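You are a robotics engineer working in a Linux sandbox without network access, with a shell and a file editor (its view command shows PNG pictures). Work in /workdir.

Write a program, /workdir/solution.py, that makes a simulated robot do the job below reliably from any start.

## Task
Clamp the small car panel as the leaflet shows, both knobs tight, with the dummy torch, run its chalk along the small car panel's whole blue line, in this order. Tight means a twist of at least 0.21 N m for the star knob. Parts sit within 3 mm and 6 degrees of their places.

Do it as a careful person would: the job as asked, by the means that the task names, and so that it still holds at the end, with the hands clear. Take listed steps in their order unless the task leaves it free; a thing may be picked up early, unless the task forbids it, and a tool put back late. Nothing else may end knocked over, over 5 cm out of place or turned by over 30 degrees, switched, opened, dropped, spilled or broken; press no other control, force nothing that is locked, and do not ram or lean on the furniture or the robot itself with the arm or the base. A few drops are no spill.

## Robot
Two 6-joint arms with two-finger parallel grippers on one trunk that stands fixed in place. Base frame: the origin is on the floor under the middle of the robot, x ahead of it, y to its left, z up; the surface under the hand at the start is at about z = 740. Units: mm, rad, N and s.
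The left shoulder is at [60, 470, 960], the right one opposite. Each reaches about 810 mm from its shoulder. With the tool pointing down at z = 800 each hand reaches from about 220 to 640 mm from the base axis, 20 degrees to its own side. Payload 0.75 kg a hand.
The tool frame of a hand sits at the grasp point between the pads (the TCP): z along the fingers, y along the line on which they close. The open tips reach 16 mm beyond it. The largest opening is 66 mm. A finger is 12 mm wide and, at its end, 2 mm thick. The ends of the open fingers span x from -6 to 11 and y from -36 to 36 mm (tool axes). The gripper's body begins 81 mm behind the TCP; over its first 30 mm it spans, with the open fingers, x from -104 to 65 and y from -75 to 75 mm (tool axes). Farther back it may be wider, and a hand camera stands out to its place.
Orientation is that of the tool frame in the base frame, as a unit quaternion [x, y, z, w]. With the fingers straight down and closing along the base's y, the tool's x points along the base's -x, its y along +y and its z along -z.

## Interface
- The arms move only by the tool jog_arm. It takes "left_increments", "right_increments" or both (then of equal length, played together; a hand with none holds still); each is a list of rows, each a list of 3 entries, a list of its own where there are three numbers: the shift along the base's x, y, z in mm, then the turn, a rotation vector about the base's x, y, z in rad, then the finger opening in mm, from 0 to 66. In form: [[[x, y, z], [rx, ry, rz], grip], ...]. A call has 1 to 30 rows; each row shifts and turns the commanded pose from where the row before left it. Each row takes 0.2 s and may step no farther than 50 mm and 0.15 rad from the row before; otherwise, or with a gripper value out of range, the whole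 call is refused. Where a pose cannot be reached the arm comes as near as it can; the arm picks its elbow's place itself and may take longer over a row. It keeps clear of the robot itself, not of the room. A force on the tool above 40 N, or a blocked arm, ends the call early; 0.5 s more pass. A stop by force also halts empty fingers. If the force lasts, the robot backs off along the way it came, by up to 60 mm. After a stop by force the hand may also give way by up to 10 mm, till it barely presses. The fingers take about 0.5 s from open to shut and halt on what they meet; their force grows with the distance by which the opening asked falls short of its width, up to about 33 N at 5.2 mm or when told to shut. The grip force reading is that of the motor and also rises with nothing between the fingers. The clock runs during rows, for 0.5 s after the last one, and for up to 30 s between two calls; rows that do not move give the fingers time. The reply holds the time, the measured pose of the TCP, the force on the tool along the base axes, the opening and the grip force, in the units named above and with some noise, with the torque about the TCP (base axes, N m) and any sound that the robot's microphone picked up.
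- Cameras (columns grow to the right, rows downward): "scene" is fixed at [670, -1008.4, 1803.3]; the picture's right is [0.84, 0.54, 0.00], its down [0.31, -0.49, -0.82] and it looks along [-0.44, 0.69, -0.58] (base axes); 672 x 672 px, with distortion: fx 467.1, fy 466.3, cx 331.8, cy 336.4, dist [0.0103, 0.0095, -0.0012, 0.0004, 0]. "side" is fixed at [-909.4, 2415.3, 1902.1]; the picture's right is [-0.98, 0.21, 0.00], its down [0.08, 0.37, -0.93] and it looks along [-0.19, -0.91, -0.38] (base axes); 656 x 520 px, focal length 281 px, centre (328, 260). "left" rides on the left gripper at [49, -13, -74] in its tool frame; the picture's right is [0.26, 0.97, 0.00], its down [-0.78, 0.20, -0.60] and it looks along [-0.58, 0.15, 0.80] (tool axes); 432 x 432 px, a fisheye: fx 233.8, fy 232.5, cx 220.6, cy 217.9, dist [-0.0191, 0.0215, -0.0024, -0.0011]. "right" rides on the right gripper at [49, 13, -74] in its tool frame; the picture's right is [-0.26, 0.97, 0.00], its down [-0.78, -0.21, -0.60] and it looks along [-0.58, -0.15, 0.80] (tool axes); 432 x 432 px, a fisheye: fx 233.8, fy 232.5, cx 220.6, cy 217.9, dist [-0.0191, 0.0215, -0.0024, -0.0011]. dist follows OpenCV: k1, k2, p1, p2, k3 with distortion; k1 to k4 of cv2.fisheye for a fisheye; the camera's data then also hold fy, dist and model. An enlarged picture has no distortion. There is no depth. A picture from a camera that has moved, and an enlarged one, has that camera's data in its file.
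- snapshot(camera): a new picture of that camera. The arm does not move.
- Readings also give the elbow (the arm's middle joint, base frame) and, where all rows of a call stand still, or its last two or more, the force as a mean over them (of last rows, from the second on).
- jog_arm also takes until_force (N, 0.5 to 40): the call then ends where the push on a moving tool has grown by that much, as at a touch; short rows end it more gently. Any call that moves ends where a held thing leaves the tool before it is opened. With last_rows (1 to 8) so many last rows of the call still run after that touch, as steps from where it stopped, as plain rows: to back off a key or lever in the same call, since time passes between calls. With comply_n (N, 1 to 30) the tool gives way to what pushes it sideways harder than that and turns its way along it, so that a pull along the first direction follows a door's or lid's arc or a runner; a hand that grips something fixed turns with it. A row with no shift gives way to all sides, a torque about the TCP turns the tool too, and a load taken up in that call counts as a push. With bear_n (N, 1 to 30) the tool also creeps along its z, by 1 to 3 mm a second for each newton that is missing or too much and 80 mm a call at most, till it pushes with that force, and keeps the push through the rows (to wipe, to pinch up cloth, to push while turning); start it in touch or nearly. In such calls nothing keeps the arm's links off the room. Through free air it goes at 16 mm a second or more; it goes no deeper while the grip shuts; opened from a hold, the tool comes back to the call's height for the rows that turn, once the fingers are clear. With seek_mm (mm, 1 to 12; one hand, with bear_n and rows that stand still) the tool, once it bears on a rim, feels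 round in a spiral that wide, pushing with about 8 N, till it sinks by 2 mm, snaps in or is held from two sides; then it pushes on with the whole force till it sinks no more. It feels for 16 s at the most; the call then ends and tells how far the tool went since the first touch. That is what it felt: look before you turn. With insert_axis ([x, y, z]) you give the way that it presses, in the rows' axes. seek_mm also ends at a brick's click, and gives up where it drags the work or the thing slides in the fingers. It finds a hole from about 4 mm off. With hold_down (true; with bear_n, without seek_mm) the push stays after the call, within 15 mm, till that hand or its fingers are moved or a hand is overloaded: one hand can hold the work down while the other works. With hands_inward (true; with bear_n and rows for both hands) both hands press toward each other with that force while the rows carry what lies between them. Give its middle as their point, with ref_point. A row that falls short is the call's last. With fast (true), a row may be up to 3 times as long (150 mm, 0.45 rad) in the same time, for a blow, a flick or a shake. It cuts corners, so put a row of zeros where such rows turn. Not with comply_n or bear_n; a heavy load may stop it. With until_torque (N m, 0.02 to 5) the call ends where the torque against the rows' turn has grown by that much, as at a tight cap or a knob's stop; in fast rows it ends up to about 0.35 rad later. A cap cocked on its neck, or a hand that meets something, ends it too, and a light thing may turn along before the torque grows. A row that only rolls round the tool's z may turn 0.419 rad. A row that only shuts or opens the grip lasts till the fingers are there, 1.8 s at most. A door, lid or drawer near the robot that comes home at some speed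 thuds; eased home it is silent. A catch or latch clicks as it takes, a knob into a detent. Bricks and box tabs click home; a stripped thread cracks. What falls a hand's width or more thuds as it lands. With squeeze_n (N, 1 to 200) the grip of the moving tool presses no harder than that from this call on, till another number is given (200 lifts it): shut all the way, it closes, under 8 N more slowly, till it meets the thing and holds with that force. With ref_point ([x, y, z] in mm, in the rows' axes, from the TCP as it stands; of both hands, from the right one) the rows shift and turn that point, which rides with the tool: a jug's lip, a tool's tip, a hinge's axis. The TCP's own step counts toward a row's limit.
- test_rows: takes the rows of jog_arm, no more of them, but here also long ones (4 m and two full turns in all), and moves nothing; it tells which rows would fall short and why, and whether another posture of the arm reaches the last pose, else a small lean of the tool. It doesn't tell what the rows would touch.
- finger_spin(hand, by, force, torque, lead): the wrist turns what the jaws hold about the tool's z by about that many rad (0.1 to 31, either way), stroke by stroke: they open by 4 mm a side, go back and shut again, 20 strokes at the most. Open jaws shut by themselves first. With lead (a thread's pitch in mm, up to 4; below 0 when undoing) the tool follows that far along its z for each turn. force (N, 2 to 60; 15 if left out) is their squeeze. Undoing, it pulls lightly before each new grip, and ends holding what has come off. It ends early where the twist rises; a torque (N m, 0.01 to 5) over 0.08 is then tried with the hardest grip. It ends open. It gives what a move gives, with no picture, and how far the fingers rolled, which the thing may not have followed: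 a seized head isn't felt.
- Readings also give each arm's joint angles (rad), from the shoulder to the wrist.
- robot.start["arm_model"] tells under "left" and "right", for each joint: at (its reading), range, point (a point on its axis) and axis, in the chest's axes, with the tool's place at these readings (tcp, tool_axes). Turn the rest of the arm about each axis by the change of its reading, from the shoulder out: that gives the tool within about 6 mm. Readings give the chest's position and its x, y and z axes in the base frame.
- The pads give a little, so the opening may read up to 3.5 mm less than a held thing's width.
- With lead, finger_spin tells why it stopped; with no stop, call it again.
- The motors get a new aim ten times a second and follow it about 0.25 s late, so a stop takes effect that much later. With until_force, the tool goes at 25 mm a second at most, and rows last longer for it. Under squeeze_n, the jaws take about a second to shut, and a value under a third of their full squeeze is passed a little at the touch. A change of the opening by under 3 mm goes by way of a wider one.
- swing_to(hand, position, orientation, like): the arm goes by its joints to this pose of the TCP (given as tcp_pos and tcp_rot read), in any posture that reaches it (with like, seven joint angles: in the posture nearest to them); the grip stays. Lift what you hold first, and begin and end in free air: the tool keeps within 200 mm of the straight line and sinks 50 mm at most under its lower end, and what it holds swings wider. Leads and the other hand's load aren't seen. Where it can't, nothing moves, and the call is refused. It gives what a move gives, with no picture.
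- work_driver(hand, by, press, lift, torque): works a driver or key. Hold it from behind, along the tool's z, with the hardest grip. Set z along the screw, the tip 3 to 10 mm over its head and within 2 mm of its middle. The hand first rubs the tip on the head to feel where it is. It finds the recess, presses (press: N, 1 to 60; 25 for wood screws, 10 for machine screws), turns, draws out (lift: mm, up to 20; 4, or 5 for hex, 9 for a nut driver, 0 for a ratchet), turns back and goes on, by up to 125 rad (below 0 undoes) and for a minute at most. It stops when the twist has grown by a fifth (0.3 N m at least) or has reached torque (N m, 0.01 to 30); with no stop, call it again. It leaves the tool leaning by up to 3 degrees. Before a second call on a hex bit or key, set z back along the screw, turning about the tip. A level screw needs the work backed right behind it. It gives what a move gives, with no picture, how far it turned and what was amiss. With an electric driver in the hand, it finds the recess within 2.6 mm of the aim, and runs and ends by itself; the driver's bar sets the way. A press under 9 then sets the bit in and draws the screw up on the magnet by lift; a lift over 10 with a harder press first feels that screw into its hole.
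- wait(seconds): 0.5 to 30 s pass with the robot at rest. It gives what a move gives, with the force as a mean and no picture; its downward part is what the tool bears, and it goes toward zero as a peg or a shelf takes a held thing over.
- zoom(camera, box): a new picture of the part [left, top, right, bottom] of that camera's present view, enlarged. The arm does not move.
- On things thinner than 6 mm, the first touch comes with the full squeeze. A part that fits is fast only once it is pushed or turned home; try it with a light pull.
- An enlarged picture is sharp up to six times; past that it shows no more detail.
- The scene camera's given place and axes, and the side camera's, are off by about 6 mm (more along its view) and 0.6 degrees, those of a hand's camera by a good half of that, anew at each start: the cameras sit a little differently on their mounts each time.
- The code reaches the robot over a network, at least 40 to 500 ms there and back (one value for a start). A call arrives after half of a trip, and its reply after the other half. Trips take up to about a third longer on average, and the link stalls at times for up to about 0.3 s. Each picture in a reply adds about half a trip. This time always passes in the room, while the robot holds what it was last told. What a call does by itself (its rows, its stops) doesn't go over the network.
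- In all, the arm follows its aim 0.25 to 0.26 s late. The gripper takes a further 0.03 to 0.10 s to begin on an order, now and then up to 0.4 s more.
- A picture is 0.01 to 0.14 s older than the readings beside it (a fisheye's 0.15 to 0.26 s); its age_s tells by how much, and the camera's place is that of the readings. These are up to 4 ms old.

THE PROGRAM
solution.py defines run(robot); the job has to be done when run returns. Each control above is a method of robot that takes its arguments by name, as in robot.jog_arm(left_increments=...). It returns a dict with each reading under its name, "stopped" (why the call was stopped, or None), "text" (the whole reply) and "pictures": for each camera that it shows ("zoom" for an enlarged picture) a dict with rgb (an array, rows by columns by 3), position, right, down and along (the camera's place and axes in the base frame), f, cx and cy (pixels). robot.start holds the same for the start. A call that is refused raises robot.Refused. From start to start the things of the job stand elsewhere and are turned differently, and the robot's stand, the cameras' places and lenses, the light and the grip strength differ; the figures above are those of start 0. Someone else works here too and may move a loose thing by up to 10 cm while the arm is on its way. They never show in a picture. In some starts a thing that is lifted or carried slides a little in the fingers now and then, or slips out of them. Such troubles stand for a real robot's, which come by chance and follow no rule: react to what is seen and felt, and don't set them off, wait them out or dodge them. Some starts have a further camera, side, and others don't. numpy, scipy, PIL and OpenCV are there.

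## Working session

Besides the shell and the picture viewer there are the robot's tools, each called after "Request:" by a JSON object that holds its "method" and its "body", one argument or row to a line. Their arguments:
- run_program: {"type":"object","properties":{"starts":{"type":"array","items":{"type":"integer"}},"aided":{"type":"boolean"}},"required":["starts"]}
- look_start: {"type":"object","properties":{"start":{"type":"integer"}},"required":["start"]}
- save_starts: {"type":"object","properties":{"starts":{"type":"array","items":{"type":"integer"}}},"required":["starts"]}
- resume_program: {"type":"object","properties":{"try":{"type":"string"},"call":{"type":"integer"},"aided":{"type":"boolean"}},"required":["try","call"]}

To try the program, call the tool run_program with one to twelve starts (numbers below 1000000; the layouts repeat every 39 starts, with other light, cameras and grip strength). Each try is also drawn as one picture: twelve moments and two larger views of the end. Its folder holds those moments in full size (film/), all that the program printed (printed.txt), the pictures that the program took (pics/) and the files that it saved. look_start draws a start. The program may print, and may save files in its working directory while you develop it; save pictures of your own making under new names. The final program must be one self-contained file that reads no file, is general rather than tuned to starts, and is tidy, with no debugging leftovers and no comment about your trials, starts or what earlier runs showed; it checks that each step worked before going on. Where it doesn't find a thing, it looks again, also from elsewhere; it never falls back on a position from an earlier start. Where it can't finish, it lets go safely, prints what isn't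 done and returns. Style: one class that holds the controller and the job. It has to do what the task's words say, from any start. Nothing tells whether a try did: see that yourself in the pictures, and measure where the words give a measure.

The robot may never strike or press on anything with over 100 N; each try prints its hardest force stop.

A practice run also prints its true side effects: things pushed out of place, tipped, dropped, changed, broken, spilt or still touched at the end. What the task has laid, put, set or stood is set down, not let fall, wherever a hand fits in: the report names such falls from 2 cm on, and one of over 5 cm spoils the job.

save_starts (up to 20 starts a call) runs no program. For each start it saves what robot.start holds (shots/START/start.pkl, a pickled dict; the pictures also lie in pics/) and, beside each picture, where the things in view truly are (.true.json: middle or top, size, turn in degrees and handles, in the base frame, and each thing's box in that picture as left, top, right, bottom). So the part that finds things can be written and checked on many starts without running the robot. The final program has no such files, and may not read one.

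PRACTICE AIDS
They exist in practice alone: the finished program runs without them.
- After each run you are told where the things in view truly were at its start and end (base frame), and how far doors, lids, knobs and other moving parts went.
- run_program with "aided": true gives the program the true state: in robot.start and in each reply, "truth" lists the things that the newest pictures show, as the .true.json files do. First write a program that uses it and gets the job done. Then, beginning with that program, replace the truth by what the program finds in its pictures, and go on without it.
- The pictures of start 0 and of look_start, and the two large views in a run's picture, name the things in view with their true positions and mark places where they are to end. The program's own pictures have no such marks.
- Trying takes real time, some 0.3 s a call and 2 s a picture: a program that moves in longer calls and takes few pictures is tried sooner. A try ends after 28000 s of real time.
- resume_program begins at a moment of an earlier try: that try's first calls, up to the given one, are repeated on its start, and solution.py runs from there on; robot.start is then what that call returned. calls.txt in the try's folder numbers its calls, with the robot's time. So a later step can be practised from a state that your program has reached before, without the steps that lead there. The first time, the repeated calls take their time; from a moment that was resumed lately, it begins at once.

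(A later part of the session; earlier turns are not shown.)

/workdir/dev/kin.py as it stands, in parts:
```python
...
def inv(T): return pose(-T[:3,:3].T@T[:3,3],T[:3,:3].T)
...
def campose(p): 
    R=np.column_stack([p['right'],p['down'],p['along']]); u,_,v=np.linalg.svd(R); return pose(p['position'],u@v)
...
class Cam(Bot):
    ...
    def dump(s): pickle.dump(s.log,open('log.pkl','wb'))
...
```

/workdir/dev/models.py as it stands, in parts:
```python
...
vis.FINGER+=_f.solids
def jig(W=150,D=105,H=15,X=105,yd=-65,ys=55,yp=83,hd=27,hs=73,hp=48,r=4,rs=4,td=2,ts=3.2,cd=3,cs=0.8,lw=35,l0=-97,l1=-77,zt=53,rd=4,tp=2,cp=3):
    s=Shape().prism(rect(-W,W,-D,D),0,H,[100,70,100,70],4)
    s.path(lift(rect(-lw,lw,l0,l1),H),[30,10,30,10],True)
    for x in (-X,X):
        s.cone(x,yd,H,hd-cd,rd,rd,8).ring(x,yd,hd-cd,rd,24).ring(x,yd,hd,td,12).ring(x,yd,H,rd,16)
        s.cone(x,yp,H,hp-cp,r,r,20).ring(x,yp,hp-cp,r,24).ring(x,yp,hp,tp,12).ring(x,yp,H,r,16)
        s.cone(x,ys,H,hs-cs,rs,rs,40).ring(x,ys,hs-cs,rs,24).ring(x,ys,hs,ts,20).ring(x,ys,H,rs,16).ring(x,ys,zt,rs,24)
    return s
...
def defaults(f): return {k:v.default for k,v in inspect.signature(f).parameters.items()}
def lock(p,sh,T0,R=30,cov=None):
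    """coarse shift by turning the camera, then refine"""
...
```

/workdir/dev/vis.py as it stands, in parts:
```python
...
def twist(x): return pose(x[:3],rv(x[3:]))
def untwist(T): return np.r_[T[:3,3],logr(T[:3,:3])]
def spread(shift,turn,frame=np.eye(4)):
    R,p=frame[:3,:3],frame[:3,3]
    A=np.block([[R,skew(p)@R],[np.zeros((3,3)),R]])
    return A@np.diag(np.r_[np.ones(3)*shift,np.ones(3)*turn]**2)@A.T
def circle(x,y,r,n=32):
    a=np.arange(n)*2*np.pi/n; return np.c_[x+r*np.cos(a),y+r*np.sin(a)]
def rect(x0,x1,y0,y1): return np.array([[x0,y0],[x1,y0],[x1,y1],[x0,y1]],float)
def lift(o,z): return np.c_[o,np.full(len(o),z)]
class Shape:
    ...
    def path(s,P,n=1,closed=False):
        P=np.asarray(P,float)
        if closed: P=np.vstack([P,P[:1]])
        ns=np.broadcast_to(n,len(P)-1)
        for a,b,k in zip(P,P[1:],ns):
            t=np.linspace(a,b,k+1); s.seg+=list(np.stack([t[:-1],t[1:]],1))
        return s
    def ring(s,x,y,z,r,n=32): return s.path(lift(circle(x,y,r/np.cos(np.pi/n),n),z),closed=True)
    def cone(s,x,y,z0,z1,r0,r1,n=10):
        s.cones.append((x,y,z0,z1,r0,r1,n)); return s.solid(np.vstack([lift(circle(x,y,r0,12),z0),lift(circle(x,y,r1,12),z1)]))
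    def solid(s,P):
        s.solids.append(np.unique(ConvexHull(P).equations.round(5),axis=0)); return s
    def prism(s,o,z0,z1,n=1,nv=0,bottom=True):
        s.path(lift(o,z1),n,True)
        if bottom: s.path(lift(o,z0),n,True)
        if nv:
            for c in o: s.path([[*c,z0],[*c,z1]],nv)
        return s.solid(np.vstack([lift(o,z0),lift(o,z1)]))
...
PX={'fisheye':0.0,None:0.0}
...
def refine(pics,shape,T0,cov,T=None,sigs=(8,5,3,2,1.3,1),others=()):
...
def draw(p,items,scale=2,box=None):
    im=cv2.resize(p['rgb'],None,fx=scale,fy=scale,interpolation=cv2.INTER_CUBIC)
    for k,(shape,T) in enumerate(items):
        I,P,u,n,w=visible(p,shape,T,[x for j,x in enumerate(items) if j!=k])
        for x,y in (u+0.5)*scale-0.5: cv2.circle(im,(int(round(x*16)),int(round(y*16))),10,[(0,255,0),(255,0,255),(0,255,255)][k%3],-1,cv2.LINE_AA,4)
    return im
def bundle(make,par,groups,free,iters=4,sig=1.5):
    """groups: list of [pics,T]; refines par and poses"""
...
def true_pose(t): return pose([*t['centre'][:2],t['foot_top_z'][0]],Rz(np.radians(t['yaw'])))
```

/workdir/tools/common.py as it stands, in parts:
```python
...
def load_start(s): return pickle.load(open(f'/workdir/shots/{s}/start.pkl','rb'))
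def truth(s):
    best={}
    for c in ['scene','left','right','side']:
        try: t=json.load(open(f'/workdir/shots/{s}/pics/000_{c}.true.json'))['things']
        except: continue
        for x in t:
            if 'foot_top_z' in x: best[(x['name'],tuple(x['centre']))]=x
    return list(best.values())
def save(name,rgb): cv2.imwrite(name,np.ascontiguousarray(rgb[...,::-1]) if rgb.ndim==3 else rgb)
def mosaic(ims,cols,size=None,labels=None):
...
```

View /workdir/tmp/a.png

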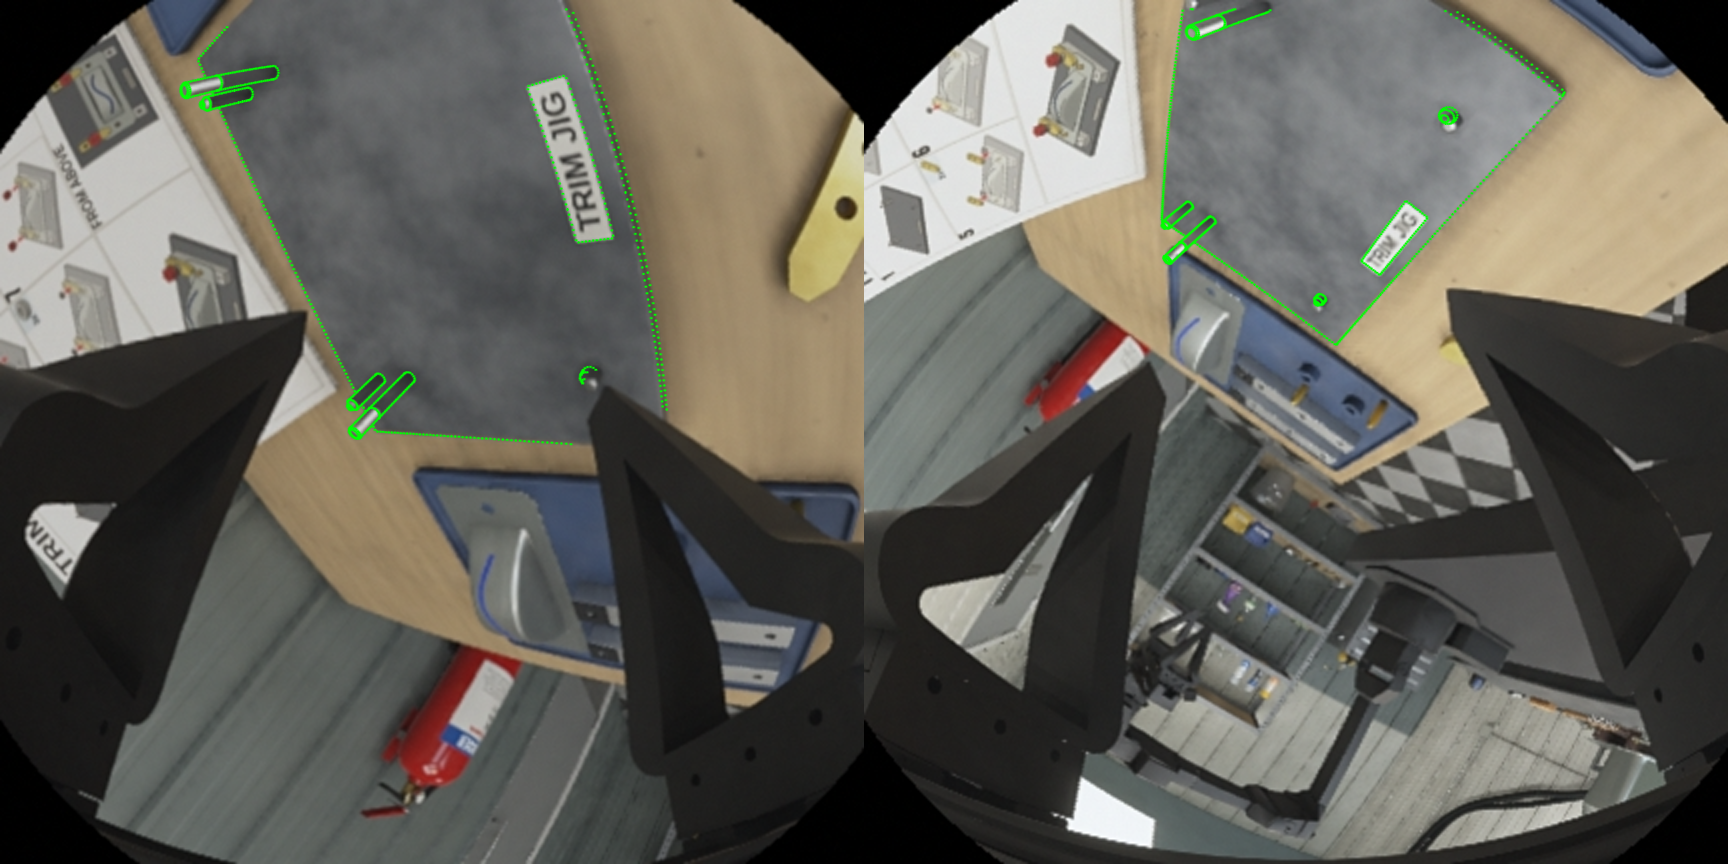

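```bash
cd /workdir; sed -i 's/X=105,yd=-65,ys=55,yp=83,hd=27/X=102.5,yd=-76,ys=48,yp=74,hd=27/; s/l0=-97,l1=-77/l0=-95.5,l1=-78.7/' dev/models.py; cat > tools/fitjig.py <<'EOF'
import sys; sys.path[:0]=['tools','dev']
from common import *; from models import *
L=pickle.load(open('runs/005_start0/log.pkl','rb'))
J=true_pose([t for t in L[0]['truth'] if t['name']=='trim jig'][0])
sh=jig(); ims=[];G=[]
for p in L[::2]:
    T,q=lock(p,sh,inv(campose(p))@J); G.append([[p],T])
Z=pickle.load(open('runs/006_start0/log.pkl','rb')); GZ=[]
for i in (0,2,4,6):
    p=Z[i];T,q=lock(p,sh,inv(campose(p))@J); GZ.append([[p,Z[i+1]],T])
for px in (-0.5,0,0.5,1):
    PX['fisheye']=px
    par=defaults(jig)
    bundle(jig,par,G,'X yd ys yp hd hs hp lw l0 l1 zt D'.split(),sig=1.0,iters=3)
    for g in GZ:
        Tf,q,_=refine(g[0][:1],jig(**par),g[1],spread(20,.2),sigs=(2,1,1))
        Tz,qz,_=refine(g[0][1:],jig(**par),Tf,spread(1e-3,.02,inv(Tf)))
        print('  %.2f %.2f'%(q,qz),untwist(Tz@inv(Tf))[3:]*233.8)
PX['fisheye']=0
bundle(jig,par,G+GZ,'X yd ys yp hd hs hp lw l0 l1 zt D r rs rd td ts tp cd cs cp'.split(),sig=1.5,iters=5)
sh=jig(**par)
save('tmp/a.png',mosaic([draw(g[0][1],[(sh,g[1])],1.4) for g in GZ[:3]],3))
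EOF
python3 tools/fitjig.py
```

```text
q 0.74 X=102.40(0.05) yd=-75.62(0.10) ys=47.37(0.10) yp=73.37(0.11) hd=26.59(0.16) hs=73.13(0.12) hp=48.43(0.16) lw=35.38(0.07) l0=-95.77(0.07) l1=-79.08(0.07) zt=53.51(0.19) D=105.10(0.06)
  0.61 0.43 [-0.77  0.72  0.55]
  0.75 0.42 [-0.75  0.54  0.33]
  0.70 0.22 [-2.72  0.13  3.62]
  0.71 0.60 [-1.35  1.07  0.06]
q 0.74 X=102.39(0.05) yd=-75.61(0.10) ys=47.38(0.10) yp=73.37(0.11) hd=26.61(0.16) hs=73.12(0.12) hp=48.42(0.16) lw=35.39(0.07) l0=-95.75(0.07) l1=-79.06(0.07) zt=53.50(0.19) D=105.09(0.06)
  0.61 0.43 [-0.27  0.2   0.45]
  0.75 0.42 [-0.25  0.06  0.16]
  0.70 0.24 [-1.13  2.47 -0.51]
  0.71 0.60 [-0.82  0.51  0.  ]
q 0.74 X=102.39(0.05) yd=-75.60(0.10) ys=47.39(0.09) yp=73.38(0.11) hd=26.62(0.16) hs=73.11(0.12) hp=48.41(0.16) lw=35.38(0.07) l0=-95.74(0.07) l1=-79.05(0.07) zt=53.48(0.19) D=105.08(0.06)
  0.61 0.43 [ 0.21 -0.33  0.36]
  0.75 0.42 [ 0.25 -0.43 -0.01]
  0.71 0.24 [-2.05  1.03  2.45]
  0.71 0.61 [-0.3  -0.    0.03]
q 0.74 X=102.38(0.05) yd=-75.60(0.10) ys=47.40(0.09) yp=73.38(0.11) hd=26.63(0.16) hs=73.10(0.12) hp=48.39(0.16) lw=35.38(0.07) l0=-95.73(0.07) l1=-79.04(0.07) zt=53.47(0.19) D=105.08(0.06)
  0.61 0.43 [ 0.69 -0.82  0.23]
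  0.75 0.42 [ 0.74 -0.91 -0.2 ]
  0.71 0.24 [-1.34  0.97  1.73]
  0.72 0.60 [ 0.22 -0.52  0.05]
q 0.80 X=102.35(0.03) yd=-74.08(0.07) ys=47.10(0.07) yp=73.45(0.06) hd=25.91(0.14) hs=73.67(0.10) hp=47.48(0.11) lw=35.34(0.07) l0=-95.77(0.06) l1=-79.10(0.06) zt=53.55(0.11) D=105.02(0.04) r=3.94(0.02) rs=3.81(0.02) rd=3.23(0.02) td=2.54(0.03) ts=3.01(0.03) tp=2.59(0.05) cd=0.82(0.15) cs=1.16(0.09) cp=1.51(0.11)
```

View /workdir/tmp/a.png

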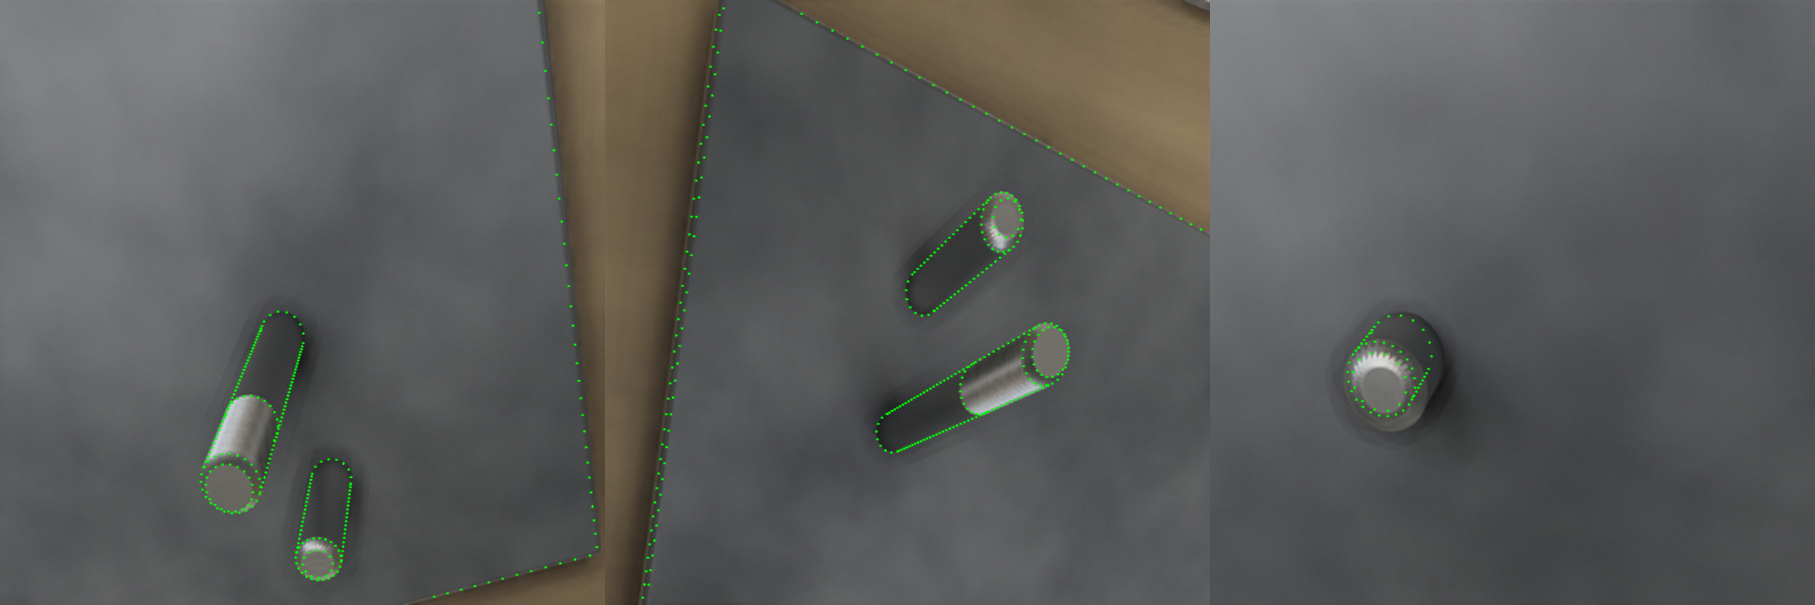

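```bash
cd /workdir; sed -i "s/^PX=.*/PX={'fisheye':0.5,None:0.5}/" dev/vis.py; cat >> dev/models.py <<'EOF'
def rail(w=15,l=89,h=20,hh=22,y0=-74,y1=-12,y2=48,y3=74,yh=60,r0=4.7,r1=5.4,r2=4.7,r3=4.7):
    s=Shape().prism(rect(-w,w,-l,l),0,h,[15,90,15,90],10).prism(rect(-w,w,yh,l),h,hh,15,bottom=False)
    return s.ring(0,y0,h,r0).ring(0,y1,h,r1).ring(0,y2,h,r2).ring(0,y3,hh,r3)
def strap(w=12,l=41.5,h=12,yn=-28.5,wn=5,y0=2,y1=28,r0=4.6,r1=4.6):
    s=Shape().prism(np.array([[-wn,-l],[wn,-l],[w,yn],[w,l],[-w,l],[-w,yn]]),0,h,[8,12,50,20,50,12],8)
    return s.ring(0,y0,h,r0).ring(0,y1,h,r1)
def collar(R=11,h=8,r=4.6,c=0.7,ci=0.6):
    return Shape().cone(0,0,0,h-c,R,R,8).ring(0,0,0,R,48).ring(0,0,h-c,R,64).ring(0,0,h,R-c,64).ring(0,0,h,r+ci,40).ring(0,0,h-ci,r,40)
def knob(R=15.4,a=1.1,b=0,h=23,z=8,r=4.6,rh=9):
    t=np.arange(96)*np.pi/48; rr=R+a*np.cos(6*t)+b*np.cos(12*t); o=np.c_[rr*np.cos(t),rr*np.sin(t)]
    s=Shape().path(lift(o,h),closed=True).path(lift(o,z),closed=True).ring(0,0,h,r).cone(0,0,0,z,rh,rh).ring(0,0,0,rh)
    s.solid(np.vstack([lift(circle(0,0,R-a,12),z),lift(circle(0,0,R-a,12),h)]))
    for k in range(3):
        oo=o[(np.r_[-4:5,44:53]+16*k)%96]; s.solid(np.vstack([lift(oo,z),lift(oo,h)]))
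    return s
def pin(r=5,h=36,zc=27,rt=1.8):
    return Shape().cone(0,0,0,zc,r,r,27).cone(0,0,zc,h,r,rt,10).ring(0,0,0,r).ring(0,0,h,rt,16)
def arch(x,L,Hd,t):
    Rr=(L*L+Hd*Hd)/(2*Hd); return t+Hd-Rr+np.sqrt(Rr*Rr-x*x)
def line3(x,A,xl,z0,z2,z4,k):
    y=A*np.sin(np.pi*x/xl); return np.c_[x,y,z0-z2*(x/70)**2-z4*(x/70)**4-k*(y/12)**2]
def panel(L=124,W=45,t=2,c=8,X=102,r=5.6,dl=85,dw=27,A=12,xl=70,xe=70,z0=52,z2=32,z4=0,k=0,lw=2):
    o=np.array([[-L+c,-W],[L-c,-W],[L,-W+c],[L,W-c],[L-c,W],[-L+c,W],[-L,W-c],[-L,-W+c]])
    s=Shape().prism(o,0,t,[110,6,40,6,110,6,40,6],bottom=False).ring(X,0,t,r).ring(-X,0,t,r)
    s.path(lift(rect(-dl,dl,-dw,dw),t),[60,20,60,20],True)
    x=np.linspace(-xe,xe,80); P=line3(x,A,xl,z0,z2,z4,k); d=np.gradient(P,axis=0); nz=np.c_[-np.gradient(P[:,2],x),0*x,1+0*x]; n=np.cross(d,nz); n/=np.linalg.norm(n,axis=1)[:,None]
    s.path(P+lw*n).path(P-lw*n).path([P[0]+lw*n[0],P[0]-lw*n[0]],3).path([P[-1]+lw*n[-1],P[-1]-lw*n[-1]],3)
    x=np.linspace(-80,80,9); z=2+46*(1-(x/80)**2)
    return s.solid(np.vstack([np.c_[x,0*x+22,z],np.c_[x,0*x-22,z]]))
def torch(r=12.5,h=130,z0=110,z1=118,c=1.5):
    return Shape().cone(0,0,60,h-c,r,r,40).ring(0,0,h-c,r,48).ring(0,0,h,r-c,48).ring(0,0,z0,r,48).ring(0,0,z1,r,48)
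EOF
cat > tools/fitparts.py <<'EOF'
import sys; sys.path[:0]=['tools','dev']
from common import *; from models import *
Z=pickle.load(open('runs/006_start0/log.pkl','rb'))
tr=truth(0)
def find(name,xy): return true_pose(min([t for t in tr if name in t['name']],key=lambda t:np.hypot(t['centre'][0]-xy[0],t['centre'][1]-xy[1])))
jobs={'rail':(rail,'rail',[((408,318),[18,19,20,21]),((408,318),[22,23,24,25])],'w h y0 y1 y2 y3 yh r0 r1 r2 r3'),
'strap':(strap,'strap',[((396,-266),[39,38]),((396,-266),[41,40])],'w h yn wn y0 y1 r0 r1'),
'collar':(collar,'collar',[((313,-321),[43,42]),((511,-417),[45,44])],'r c ci'),
'knob':(knob,'knob',[((519,-294),[47,46]),((519,-294),[49,48])],'a b z r rh'),
'pin':(pin,'pin',[((335,198),[15,14])],'zc rt'),
'torch':(torch,'torch',[((581,-318),[51,50])],'z0 z1 c'),
'panel':(panel,'car panel',[((556,322),[26,27,28,29]),((556,322),[30,31,32,33]),((556,322),[34,35]),((556,322),[36,37])],'W c X r dl dw A xl xe z0 z2 z4 k lw')}
ims=[]
for k in sys.argv[1:]:
    f,name,gs,free=jobs[k]; G=[];par=defaults(f)
    for xy,I in gs:
        p=Z[I[0]]; T0=inv(campose(p))@find(name,xy); best=None
        for alt in ([{},{'A':-12}] if k=='panel' else [{},{'a':-1.1}] if k=='knob' else [{}]):
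            T,q=lock(p,f(**alt),T0,R=24 if p.get('model') else 70,cov=spread(6,0.04,inv(T0)))
            if best is None or q>best[1]: best=(T,q,alt)
        T,q,alt=best; par.update(alt); print(k,'%.2f'%q,alt,untwist(inv(T0)@T))
        G.append([[Z[i] for i in I],T])
    for sig in (8,4,2,1.2): bundle(f,par,G,free.split(),sig=sig,iters=2)
    ims+=[draw(g[0][-1 if k in('rail',) else 0],[(f(**par),g[1])],1.1) for g in G]
save('tmp/a.png',mosaic(ims,4))
EOF
python3 tools/fitparts.py rail strap collar knob pin torch panel
```

```text
rail 0.84 {} [2.35 4.67 0.79 0.09 0.03 0.04]
rail 0.84 {} [14.47  2.72 -2.46  0.08  0.07  0.  ]
q 0.96 w=14.67(0.02) h=19.73(0.31) y0=-71.82(0.11) y1=-13.49(0.13) y2=48.34(0.15) y3=73.51(0.07) yh=58.53(0.09) r0=4.79(0.03) r1=5.51(0.02) r2=4.62(0.03) r3=4.39(0.03)
q 0.94 w=14.64(0.02) h=19.89(0.31) y0=-71.67(0.12) y1=-13.44(0.13) y2=48.27(0.15) y3=73.41(0.07) yh=58.49(0.09) r0=4.79(0.03) r1=5.50(0.02) r2=4.61(0.03) r3=4.42(0.03)
q 0.91 w=14.62(0.02) h=19.90(0.32) y0=-71.64(0.12) y1=-13.54(0.14) y2=48.09(0.16) y3=73.21(0.08) yh=58.31(0.09) r0=4.79(0.03) r1=5.49(0.02) r2=4.61(0.03) r3=4.42(0.03)
q 0.88 w=14.60(0.02) h=20.09(0.33) y0=-71.57(0.13) y1=-13.54(0.14) y2=47.98(0.16) y3=73.13(0.08) yh=58.23(0.10) r0=4.80(0.03) r1=5.49(0.02) r2=4.60(0.03) r3=4.44(0.03)
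strap 0.91 {} [-5.01 -2.45 -0.55  0.01 -0.01 -0.06]
strap 0.81 {} [-4.07  2.07 -5.12  0.05  0.01 -0.02]
q 0.94 w=11.86(0.03) h=11.68(0.12) yn=-29.00(0.14) wn=4.81(0.09) y0=1.59(0.11) y1=27.69(0.08) r0=4.68(0.04) r1=4.68(0.04)
q 0.93 w=11.87(0.03) h=11.66(0.12) yn=-28.72(0.14) wn=4.86(0.09) y0=1.57(0.11) y1=27.67(0.08) r0=4.68(0.04) r1=4.68(0.04)
q 0.93 w=11.87(0.03) h=11.63(0.12) yn=-28.63(0.15) wn=4.87(0.09) y0=1.55(0.11) y1=27.66(0.08) r0=4.68(0.04) r1=4.69(0.04)
q 0.91 w=11.86(0.03) h=11.63(0.12) yn=-28.58(0.15) wn=4.88(0.09) y0=1.54(0.11) y1=27.66(0.08) r0=4.68(0.04) r1=4.69(0.04)
collar 0.83 {} [-4.74  2.54  0.67 -0.    0.01  0.  ]
collar 0.66 {} [-5.15  2.36 -3.2   0.02  0.03  0.  ]
q 0.91 r=4.90(0.02) c=0.36(0.02) ci=0.36(0.02)
q 0.87 r=4.89(1.00) c=0.28(0.02) ci=0.50(1.00)
q 0.81 r=4.97(1.00) c=0.10(0.02) ci=0.57(1.00)
q 0.74 r=4.99(1.00) c=0.03(0.02) ci=0.60(1.00)
knob 0.67 {} [-3.61 -4.17 -0.11 -0.02  0.02 -0.05]
knob 0.53 {} [-2.71  0.45 -3.19  0.03  0.02 -0.03]
q 0.92 a=1.23(0.01) b=0.03(0.02) z=9.91(0.06) r=4.45(0.02) rh=7.55(0.09)
q 0.90 a=1.23(0.01) b=0.03(0.02) z=9.90(0.06) r=4.45(0.02) rh=7.62(0.09)
q 0.86 a=1.24(0.01) b=0.02(0.02) z=9.87(0.06) r=4.45(0.02) rh=7.64(0.10)
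q 0.80 a=1.25(0.02) b=0.02(0.02) z=9.85(0.07) r=4.46(0.02) rh=7.66(0.10)
pin 0.57 {} [ 4.02 -0.52  7.05  0.03 -0.03 -0.01]
q 0.76 zc=28.37(0.20) rt=2.13(0.04)
q 0.75 zc=28.45(0.21) rt=2.13(0.04)
q 0.72 zc=28.36(0.21) rt=2.15(0.04)
q 0.67 zc=28.35(0.22) rt=2.15(0.04)
torch 0.63 {} [-1.35 -5.62 -6.98 -0.06 -0.02  0.01]
q 0.92 z0=111.62(0.20) z1=121.29(0.16) c=0.75(0.10)
q 0.91 z0=111.72(0.20) z1=121.50(0.15) c=0.26(0.10)
q 0.86 z0=111.59(0.20) z1=121.42(0.16) c=0.31(0.11)
q 0.79 z0=111.47(0.21) z1=121.36(0.17) c=0.54(0.13)
panel 0.74 {} [ 1.82 10.67  0.36  0.04  0.03  0.04]
panel 0.74 {} [-0.91  4.92 10.45  0.06 -0.03  0.03]
panel 0.78 {} [12.93  8.1   0.91  0.08 -0.06 -0.  ]
panel 0.76 {} [ 1.14 10.83 -2.57  0.02  0.02  0.06]
q 0.92 W=44.98(0.03) c=9.00(0.08) X=102.07(0.07) r=5.90(0.04) dl=82.15(0.05) dw=27.89(0.03) A=10.98(0.02) xl=66.32(0.09) xe=66.59(0.10) z0=52.43(0.10) z2=36.09(0.50) z4=0.07(0.62) k=0.04(0.15) lw=1.95(0.01)
q 0.92 W=44.95(0.03) c=8.97(0.08) X=102.06(0.07) r=5.90(0.04) dl=82.15(0.05) dw=27.98(0.03) A=10.99(0.02) xl=66.23(0.09) xe=66.28(0.10) z0=52.44(0.10) z2=35.97(0.50) z4=0.41(0.63) k=-0.02(0.15) lw=1.96(0.01)
q 0.91 W=44.94(0.03) c=8.98(0.08) X=102.05(0.07) r=5.90(0.04) dl=82.15(0.05) dw=27.97(0.03) A=11.00(0.02) xl=66.21(0.09) xe=66.25(0.10) z0=52.46(0.10) z2=35.90(0.50) z4=0.49(0.64) k=-0.03(0.15) lw=1.96(0.01)
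q 0.89 W=44.93(0.03) c=8.98(0.08) X=102.05(0.07) r=5.90(0.04) dl=82.16(0.05) dw=27.98(0.03) A=10.99(0.02) xl=66.20(0.09) xe=66.23(0.10) z0=52.46(0.10) z2=35.90(0.51) z4=0.50(0.64) k=-0.02(0.15) lw=1.96(0.01)
```

View /workdir/tmp/a.png

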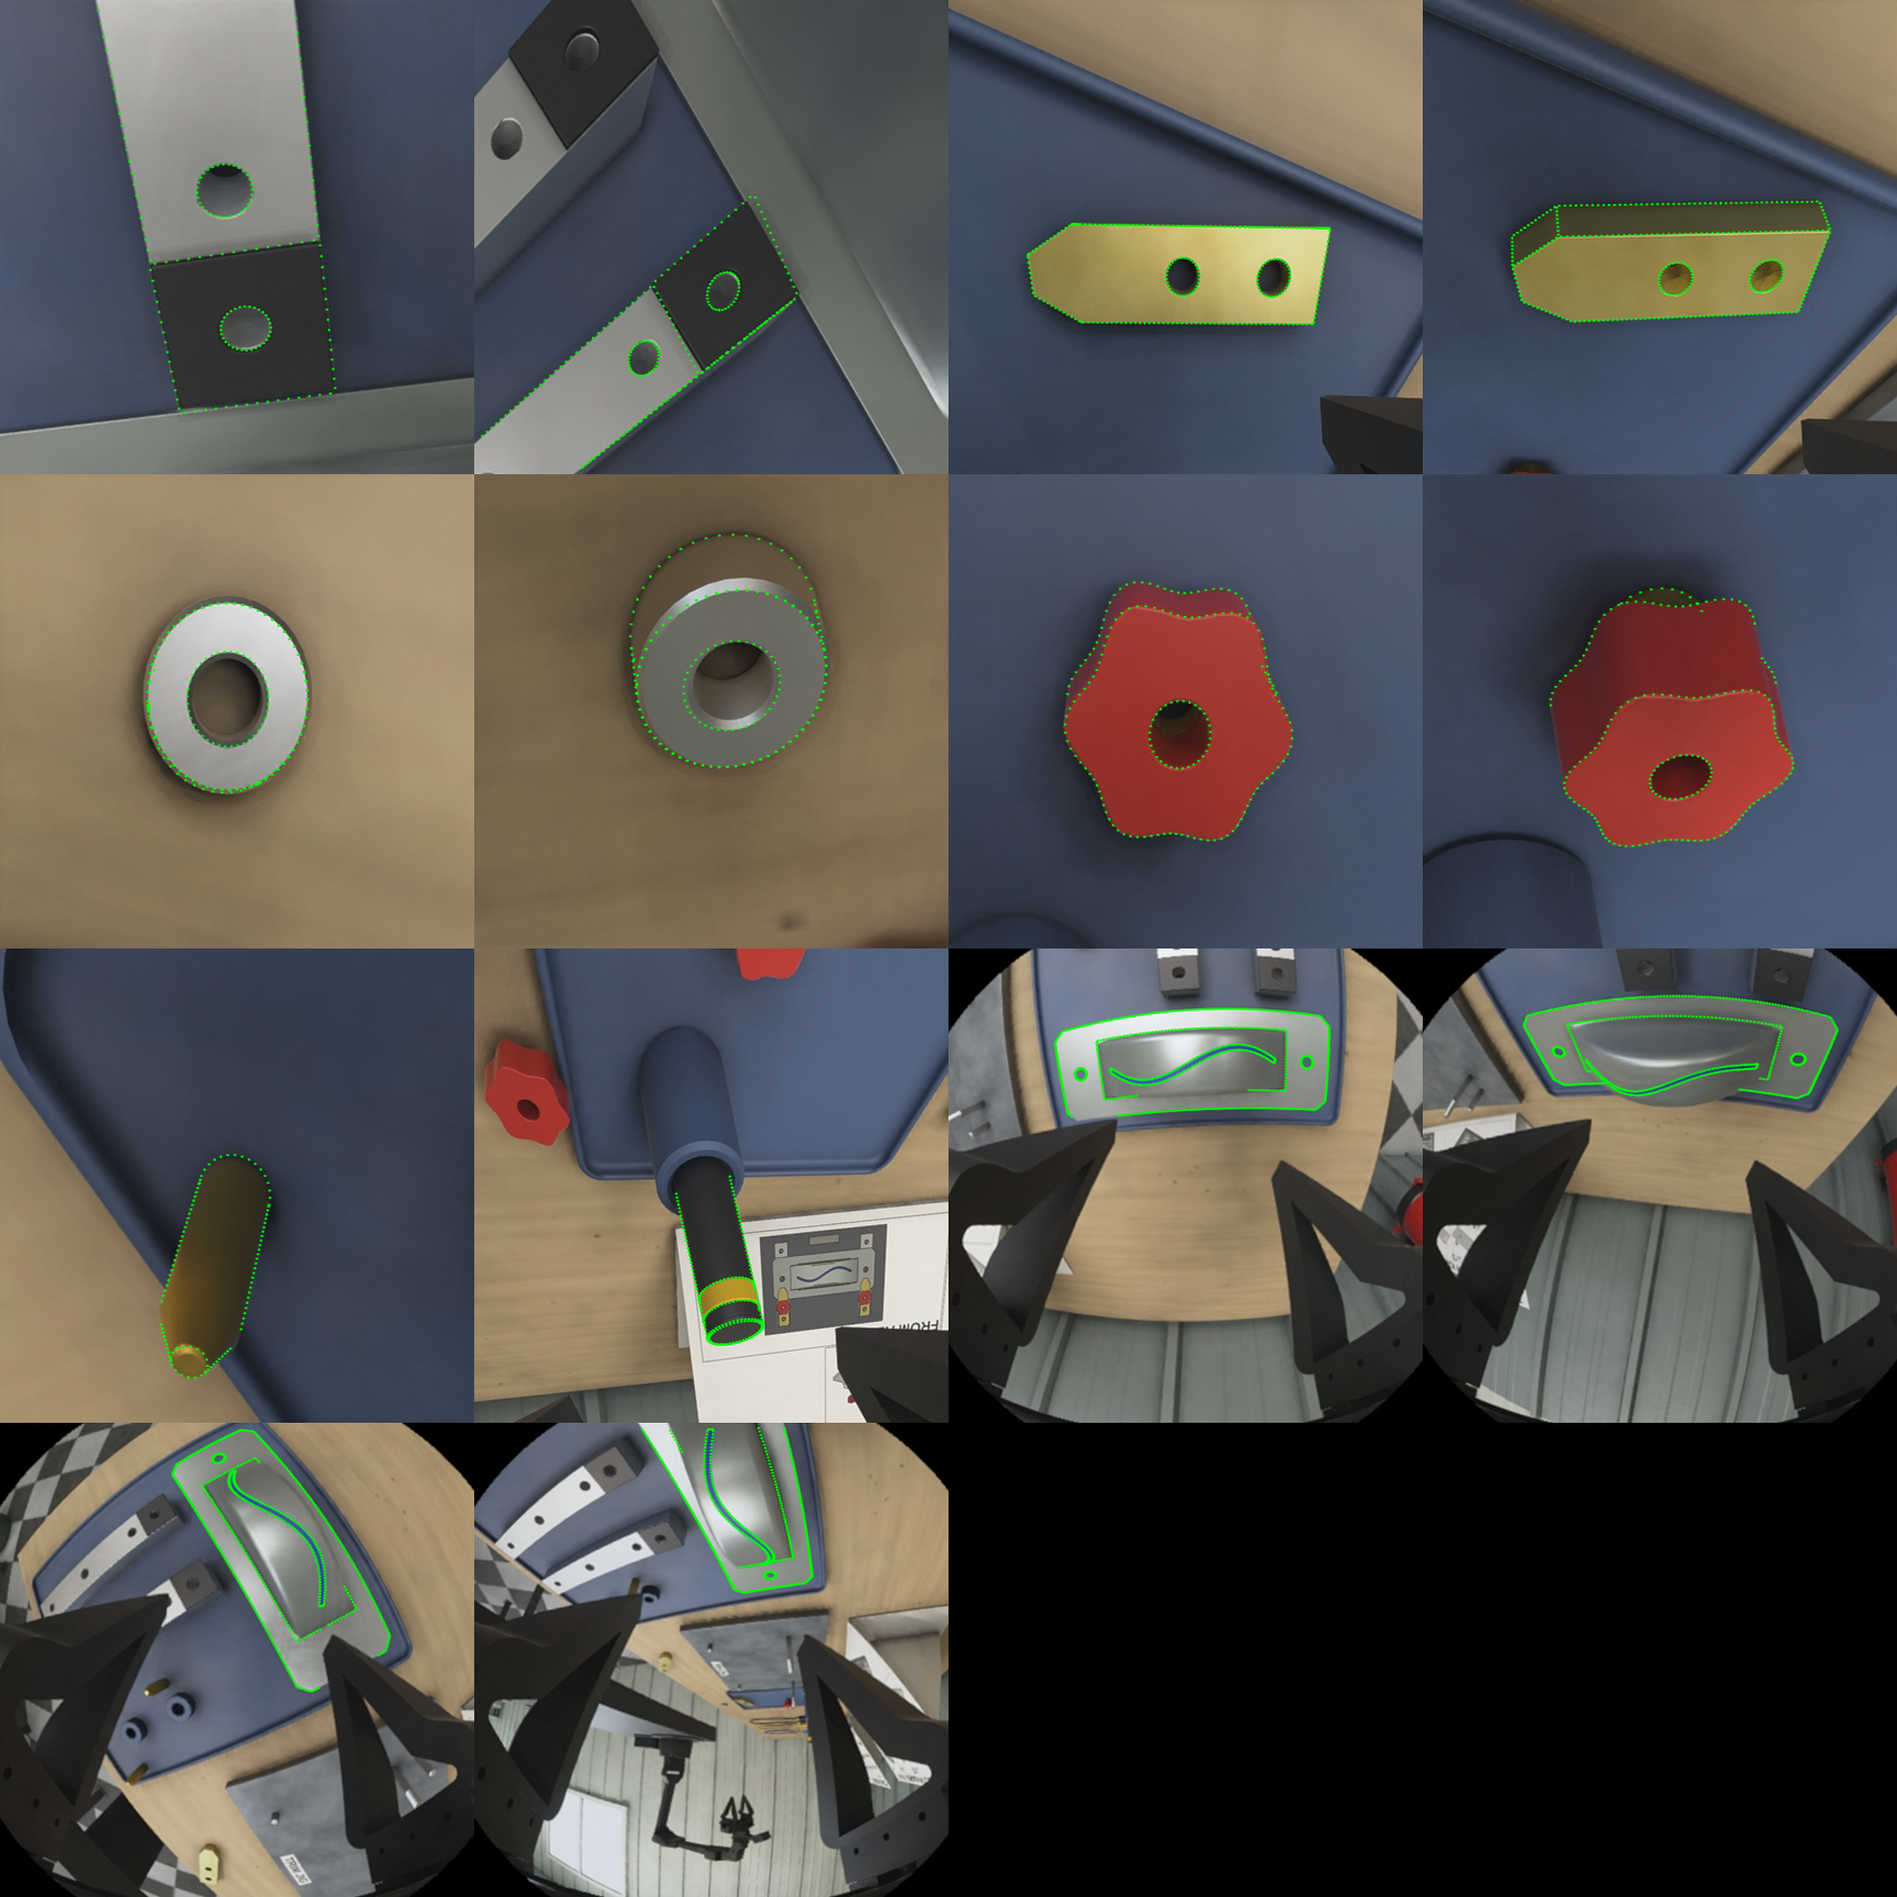

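```bash
cd /workdir; sed -i 's/def jig(.*/def jig(W=149.6,D=104.7,H=15,X=102,yd=-75,ys=47,yp=73,hd=27,hs=73,hp=48,r=4,rs=3.85,td=1.8,ts=3.05,cd=3,cs=0.9,lw=35.25,l0=-95.45,l1=-78.8,zt=53.4,rd=4,tp=1.8,cp=3):/' dev/models.py; cat > tools/kinerr1.py <<'EOF'
import sys; sys.path[:0]=['tools','dev']
from common import *; from models import *
out={}
for s in (0,10,6):
    L=pickle.load(open(f'runs/005_start{s}/log.pkl','rb'))
    J=true_pose([t for t in truth(s) if t['name']=='trim jig'][0]); sh=jig(); out[s]=[]; G=[]
    for p in L:
        T,q=lock(p,sh,inv(campose(p))@J); T,q,C=refine([p],sh,T,spread(30,.3),sigs=(1,1))
        out[s].append(dict(h=p['hand'],q=p['q'],tcp=p['tcp'],cam=campose(p),T=T,C=C,score=q,J=J,cmd=p['cmd'])); G.append([[p],T]); p.pop('grad')
    par=defaults(jig); bundle(jig,par,G,'W D yd ys yp hd hs hp lw l0 l1 zt'.split(),sig=1.0,iters=2)
    print(np.round(sorted(o['score'] for o in out[s])[:8],2))
pickle.dump(out,open('tmp/kinerr.pkl','wb'))
EOF
python3 tools/kinerr1.py; cat > tools/kinerr2.py <<'EOF'
import sys; sys.path[:0]=['tools','dev']
from common import *; from models import *
from scipy.optimize import least_squares
D=pickle.load(open('tmp/kinerr.pkl','rb'))
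JI=[0,1,3,4,5,6]
def grav(h,q):
    s=SG[h];A=Rz(s*q[0]);e=A@Ry(q[1]+OFF)[:,2]*L1;F=A@Ry(q[1]+q[3]);w=e+F[:,2]*L2;T=fk(h,q);z=T[:3,2];g=np.array([0,0,-1.])
    c=z*100-T[:3,0]*8
    tq=lambda r,ax:np.cross(r,g)@ax/1000
    a5=(F@Rz(s*q[4]))[:,1]
    return np.array([0,tq(e*.6+(e+w)*.5*.8+(w+c),A[:,1]),tq((w-e)*.4+(w-e+c),A[:,1]),tq(c,s*F[:,2])*10,tq(c,a5)*10,tq(-T[:3,0]*1000,s*z)])
for s in D:
  for h in SH:
    d=[o for o in D[s] if o['h']==h and o['score']>.55]
    M=inv(fk(h,load_start(s)['arm_model'][h]['at']))@campose(load_start(s)['pictures'][h])
    Q=[ik(h,o['cam']@inv(M)) for o in d]
    GR=[grav(h,q) for q in Q]
    DQ=[np.sign(Q[i]-Q[i-1])[JI] if i else np.zeros(6) for i in range(len(Q))]
    for model in ('none','off','off+grav','off+grav+sign','off+grav+sign+dir'):
        def res(x,raw=False):
            r=[];Jp=d[0]['J']@twist(x[:6]*[1,1,1,.01,.01,.01]);Mm=M@twist(x[6:12]*[1,1,1,.01,.01,.01])
            for o,q,g,dq in zip(d,Q,GR,DQ):
                q=q.copy()
                if 'off' in model: q[JI]+=x[12:18]*.01
                if 'grav' in model: q[JI]+=x[18:24]*.01*g
                if 'sign' in model: q[JI]+=x[24:30]*.01*np.tanh(g*10)
                if 'dir' in model: q[JI]+=x[30:36]*.01*dq
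                E=inv(fk(h,q))@Jp@inv(o['T'])@inv(Mm); r.append(untwist(E)*[1,1,1,1000,1000,1000])
            r=np.array(r)
            if raw: return r
            return np.r_[(r*[1,1,1,.2,.2,.2]).ravel(),x[:6]/[.5,.5,.1,.01,.01,.5],x[6:12]/[3,3,3,.6,.6,.6],x[12:]/5]
        so=least_squares(res,np.zeros(36),loss='soft_l1',max_nfev=15); r=res(so.x,True)
        print(s,h,model,len(d),'rms',np.sqrt((r**2).mean(0)))
    print('   mount',so.x[6:12],'\n   off',so.x[12:18]*10,'\n   grav',so.x[18:24]*10,'\n   sign',so.x[24:30]*10,'\n   dir',so.x[30:]*10)
EOF
python3 tools/kinerr2.py
```

```text
q 0.74 W=149.51(0.05) D=104.57(0.05) yd=-74.56(0.07) ys=47.22(0.07) yp=73.13(0.07) hd=27.31(0.11) hs=72.78(0.09) hp=48.15(0.11) lw=35.25(0.05) l0=-95.36(0.06) l1=-78.67(0.06) zt=53.21(0.14)
[0.49 0.64 0.66 0.66 0.66 0.67 0.68 0.69]
q 0.77 W=149.42(0.05) D=104.60(0.05) yd=-74.62(0.07) ys=47.18(0.06) yp=73.20(0.07) hd=27.14(0.13) hs=72.55(0.10) hp=47.93(0.12) lw=35.20(0.06) l0=-95.38(0.06) l1=-78.74(0.05) zt=53.13(0.15)
[0.42 0.57 0.58 0.63 0.63 0.64 0.65 0.69]
q 0.74 W=149.46(0.05) D=104.62(0.05) yd=-74.68(0.07) ys=47.26(0.06) yp=73.31(0.07) hd=27.08(0.12) hs=72.81(0.09) hp=47.94(0.12) lw=35.27(0.05) l0=-95.47(0.06) l1=-78.67(0.05) zt=53.10(0.14)
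[0.65 0.66 0.67 0.67 0.68 0.69 0.69 0.69]
0 left none 35 rms [ 3.81  2.93  2.56 41.91 38.68  4.26]
0 left off 35 rms [1.49 1.33 1.23 5.5  6.93 3.33]
0 left off+grav 35 rms [1.5  1.28 1.13 5.61 7.   3.23]
0 left off+grav+sign 35 rms [1.48 1.27 1.13 5.66 7.04 3.18]
0 left off+grav+sign+dir 35 rms [1.48 1.26 1.05 5.83 7.05 3.19]
   mount [-2.01 -1.18  1.99  0.4  -0.76 -0.25] 
   off [-12.41   9.25 -10.15  12.18  58.67 -45.62] 
   grav [ 0.   -7.79 12.47 -1.03  0.03 -1.05] 
   sign [ -0.     9.25 -10.32   0.96  -0.6    0.19] 
   dir [-0.5  -0.67 -0.82 -1.02 -0.13 -0.47]
0 right none 36 rms [ 1.29  1.4   0.76 12.97 12.88  3.47]
0 right off 36 rms [0.7  0.55 0.75 3.   4.24 2.55]
0 right off+grav 36 rms [0.69 0.53 0.76 2.97 4.38 2.4 ]
0 right off+grav+sign 36 rms [0.69 0.53 0.76 2.97 4.37 2.4 ]
0 right off+grav+sign+dir 36 rms [0.67 0.53 0.74 2.93 4.47 2.42]
   mount [ 0.24  1.79  3.8  -0.65  0.34  0.14] 
   off [  1.38  -0.79  -4.39   8.19  -7.41 -55.35] 
   grav [ 0.   -0.35  7.91  2.37 -2.77 -1.72] 
   sign [-0.   -0.8  -3.73  0.24 -0.24  0.02] 
   dir [ 0.36  0.22  0.07 -0.5  -0.24 -0.25]
10 left none 35 rms [ 3.82  3.08  3.25 33.69 31.06 16.54]
10 left off 35 rms [ 1.77  1.78  2.16 11.26  8.35  5.74]
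10 left off+grav 35 rms [ 1.66  1.74  2.18 11.26  8.36  5.59]
10 left off+grav+sign 35 rms [ 1.69  1.73  2.18 11.36  8.14  5.29]
10 left off+grav+sign+dir 35 rms [ 1.68  1.72  2.16 11.23  8.36  5.2 ]
   mount [-2.02  0.77 -7.    0.33 -0.08  0.  ] 
   off [-23.7    0.24  -1.88  55.73  -7.14 -20.26] 
   grav [  0.    -5.29  32.01 -11.98  -9.38   6.36] 
   sign [ 0.    0.06 -1.06  3.45 -0.24 -0.44] 
   dir [ 0.4   0.35 -0.07 -0.82 -0.32 -0.13]
10 right none 36 rms [ 3.26  2.74  2.62 34.79 34.74 11.19]
10 right off 36 rms [ 2.81  1.99  2.11  6.91 15.53  5.43]
10 right off+grav 36 rms [ 2.82  1.96  2.1   7.17 15.38  4.88]
10 right off+grav+sign 36 rms [ 2.83  1.95  2.1   7.14 15.36  4.88]
10 right off+grav+sign+dir 36 rms [ 2.85  1.87  2.08  7.23 15.12  4.89]
   mount [-3.5  -1.72 -1.74 -0.25  0.01  0.05] 
   off [ 25.74  -8.85   2.93 -45.53 -28.03  42.13] 
   grav [-0.    6.38  3.01  5.58  1.15 -3.49] 
   sign [ 0.   -8.84  3.22 -0.18 -1.52  0.56] 
   dir [ 0.7  -0.62 -1.4  -2.15 -1.3  -0.2 ]
6 left none 36 rms [ 1.43  2.08  1.01 12.63 14.07  5.16]
6 left off 36 rms [1.29 1.49 1.32 7.54 5.82 3.05]
6 left off+grav 36 rms [1.19 1.4  1.27 7.85 6.16 2.69]
6 left off+grav+sign 36 rms [1.18 1.4  1.28 7.87 6.11 2.68]
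6 left off+grav+sign+dir 36 rms [1.15 1.36 1.28 7.96 6.08 2.7 ]
   mount [-0.49  2.66  4.09  0.46 -0.03  0.04] 
   off [  7.89   1.23  -2.48 -13.36 -12.71 -37.12] 
   grav [ 0.   -5.59 22.03  3.43  0.67  0.58] 
   sign [ 0.    0.22 -2.03 -0.4  -0.79  0.99] 
   dir [ 0.32  0.25 -0.45 -1.04  0.42  0.11]
6 right none 36 rms [ 1.1   1.14  0.7   9.64 11.02  4.08]
6 right off 36 rms [1.1  1.09 0.83 4.22 3.51 2.04]
6 right off+grav 36 rms [1.1  1.08 0.84 4.2  3.51 2.05]
6 right off+grav+sign 36 rms [1.08 1.04 0.85 4.34 3.48 1.99]
6 right off+grav+sign+dir 36 rms [1.11 0.99 0.82 4.29 3.46 1.87]
   mount [-1.37  0.43 -1.73 -0.73  0.09  0.03] 
   off [  4.55   5.22  -1.64 -20.73   7.34 -44.5 ] 
   grav [-0.   -5.81  3.94  0.18  1.88 -2.54] 
   sign [-0.    5.21 -1.65 -0.73 -8.3   1.43] 
   dir [ 0.02  0.42 -0.64 -0.87 -0.53  0.2 ]
```

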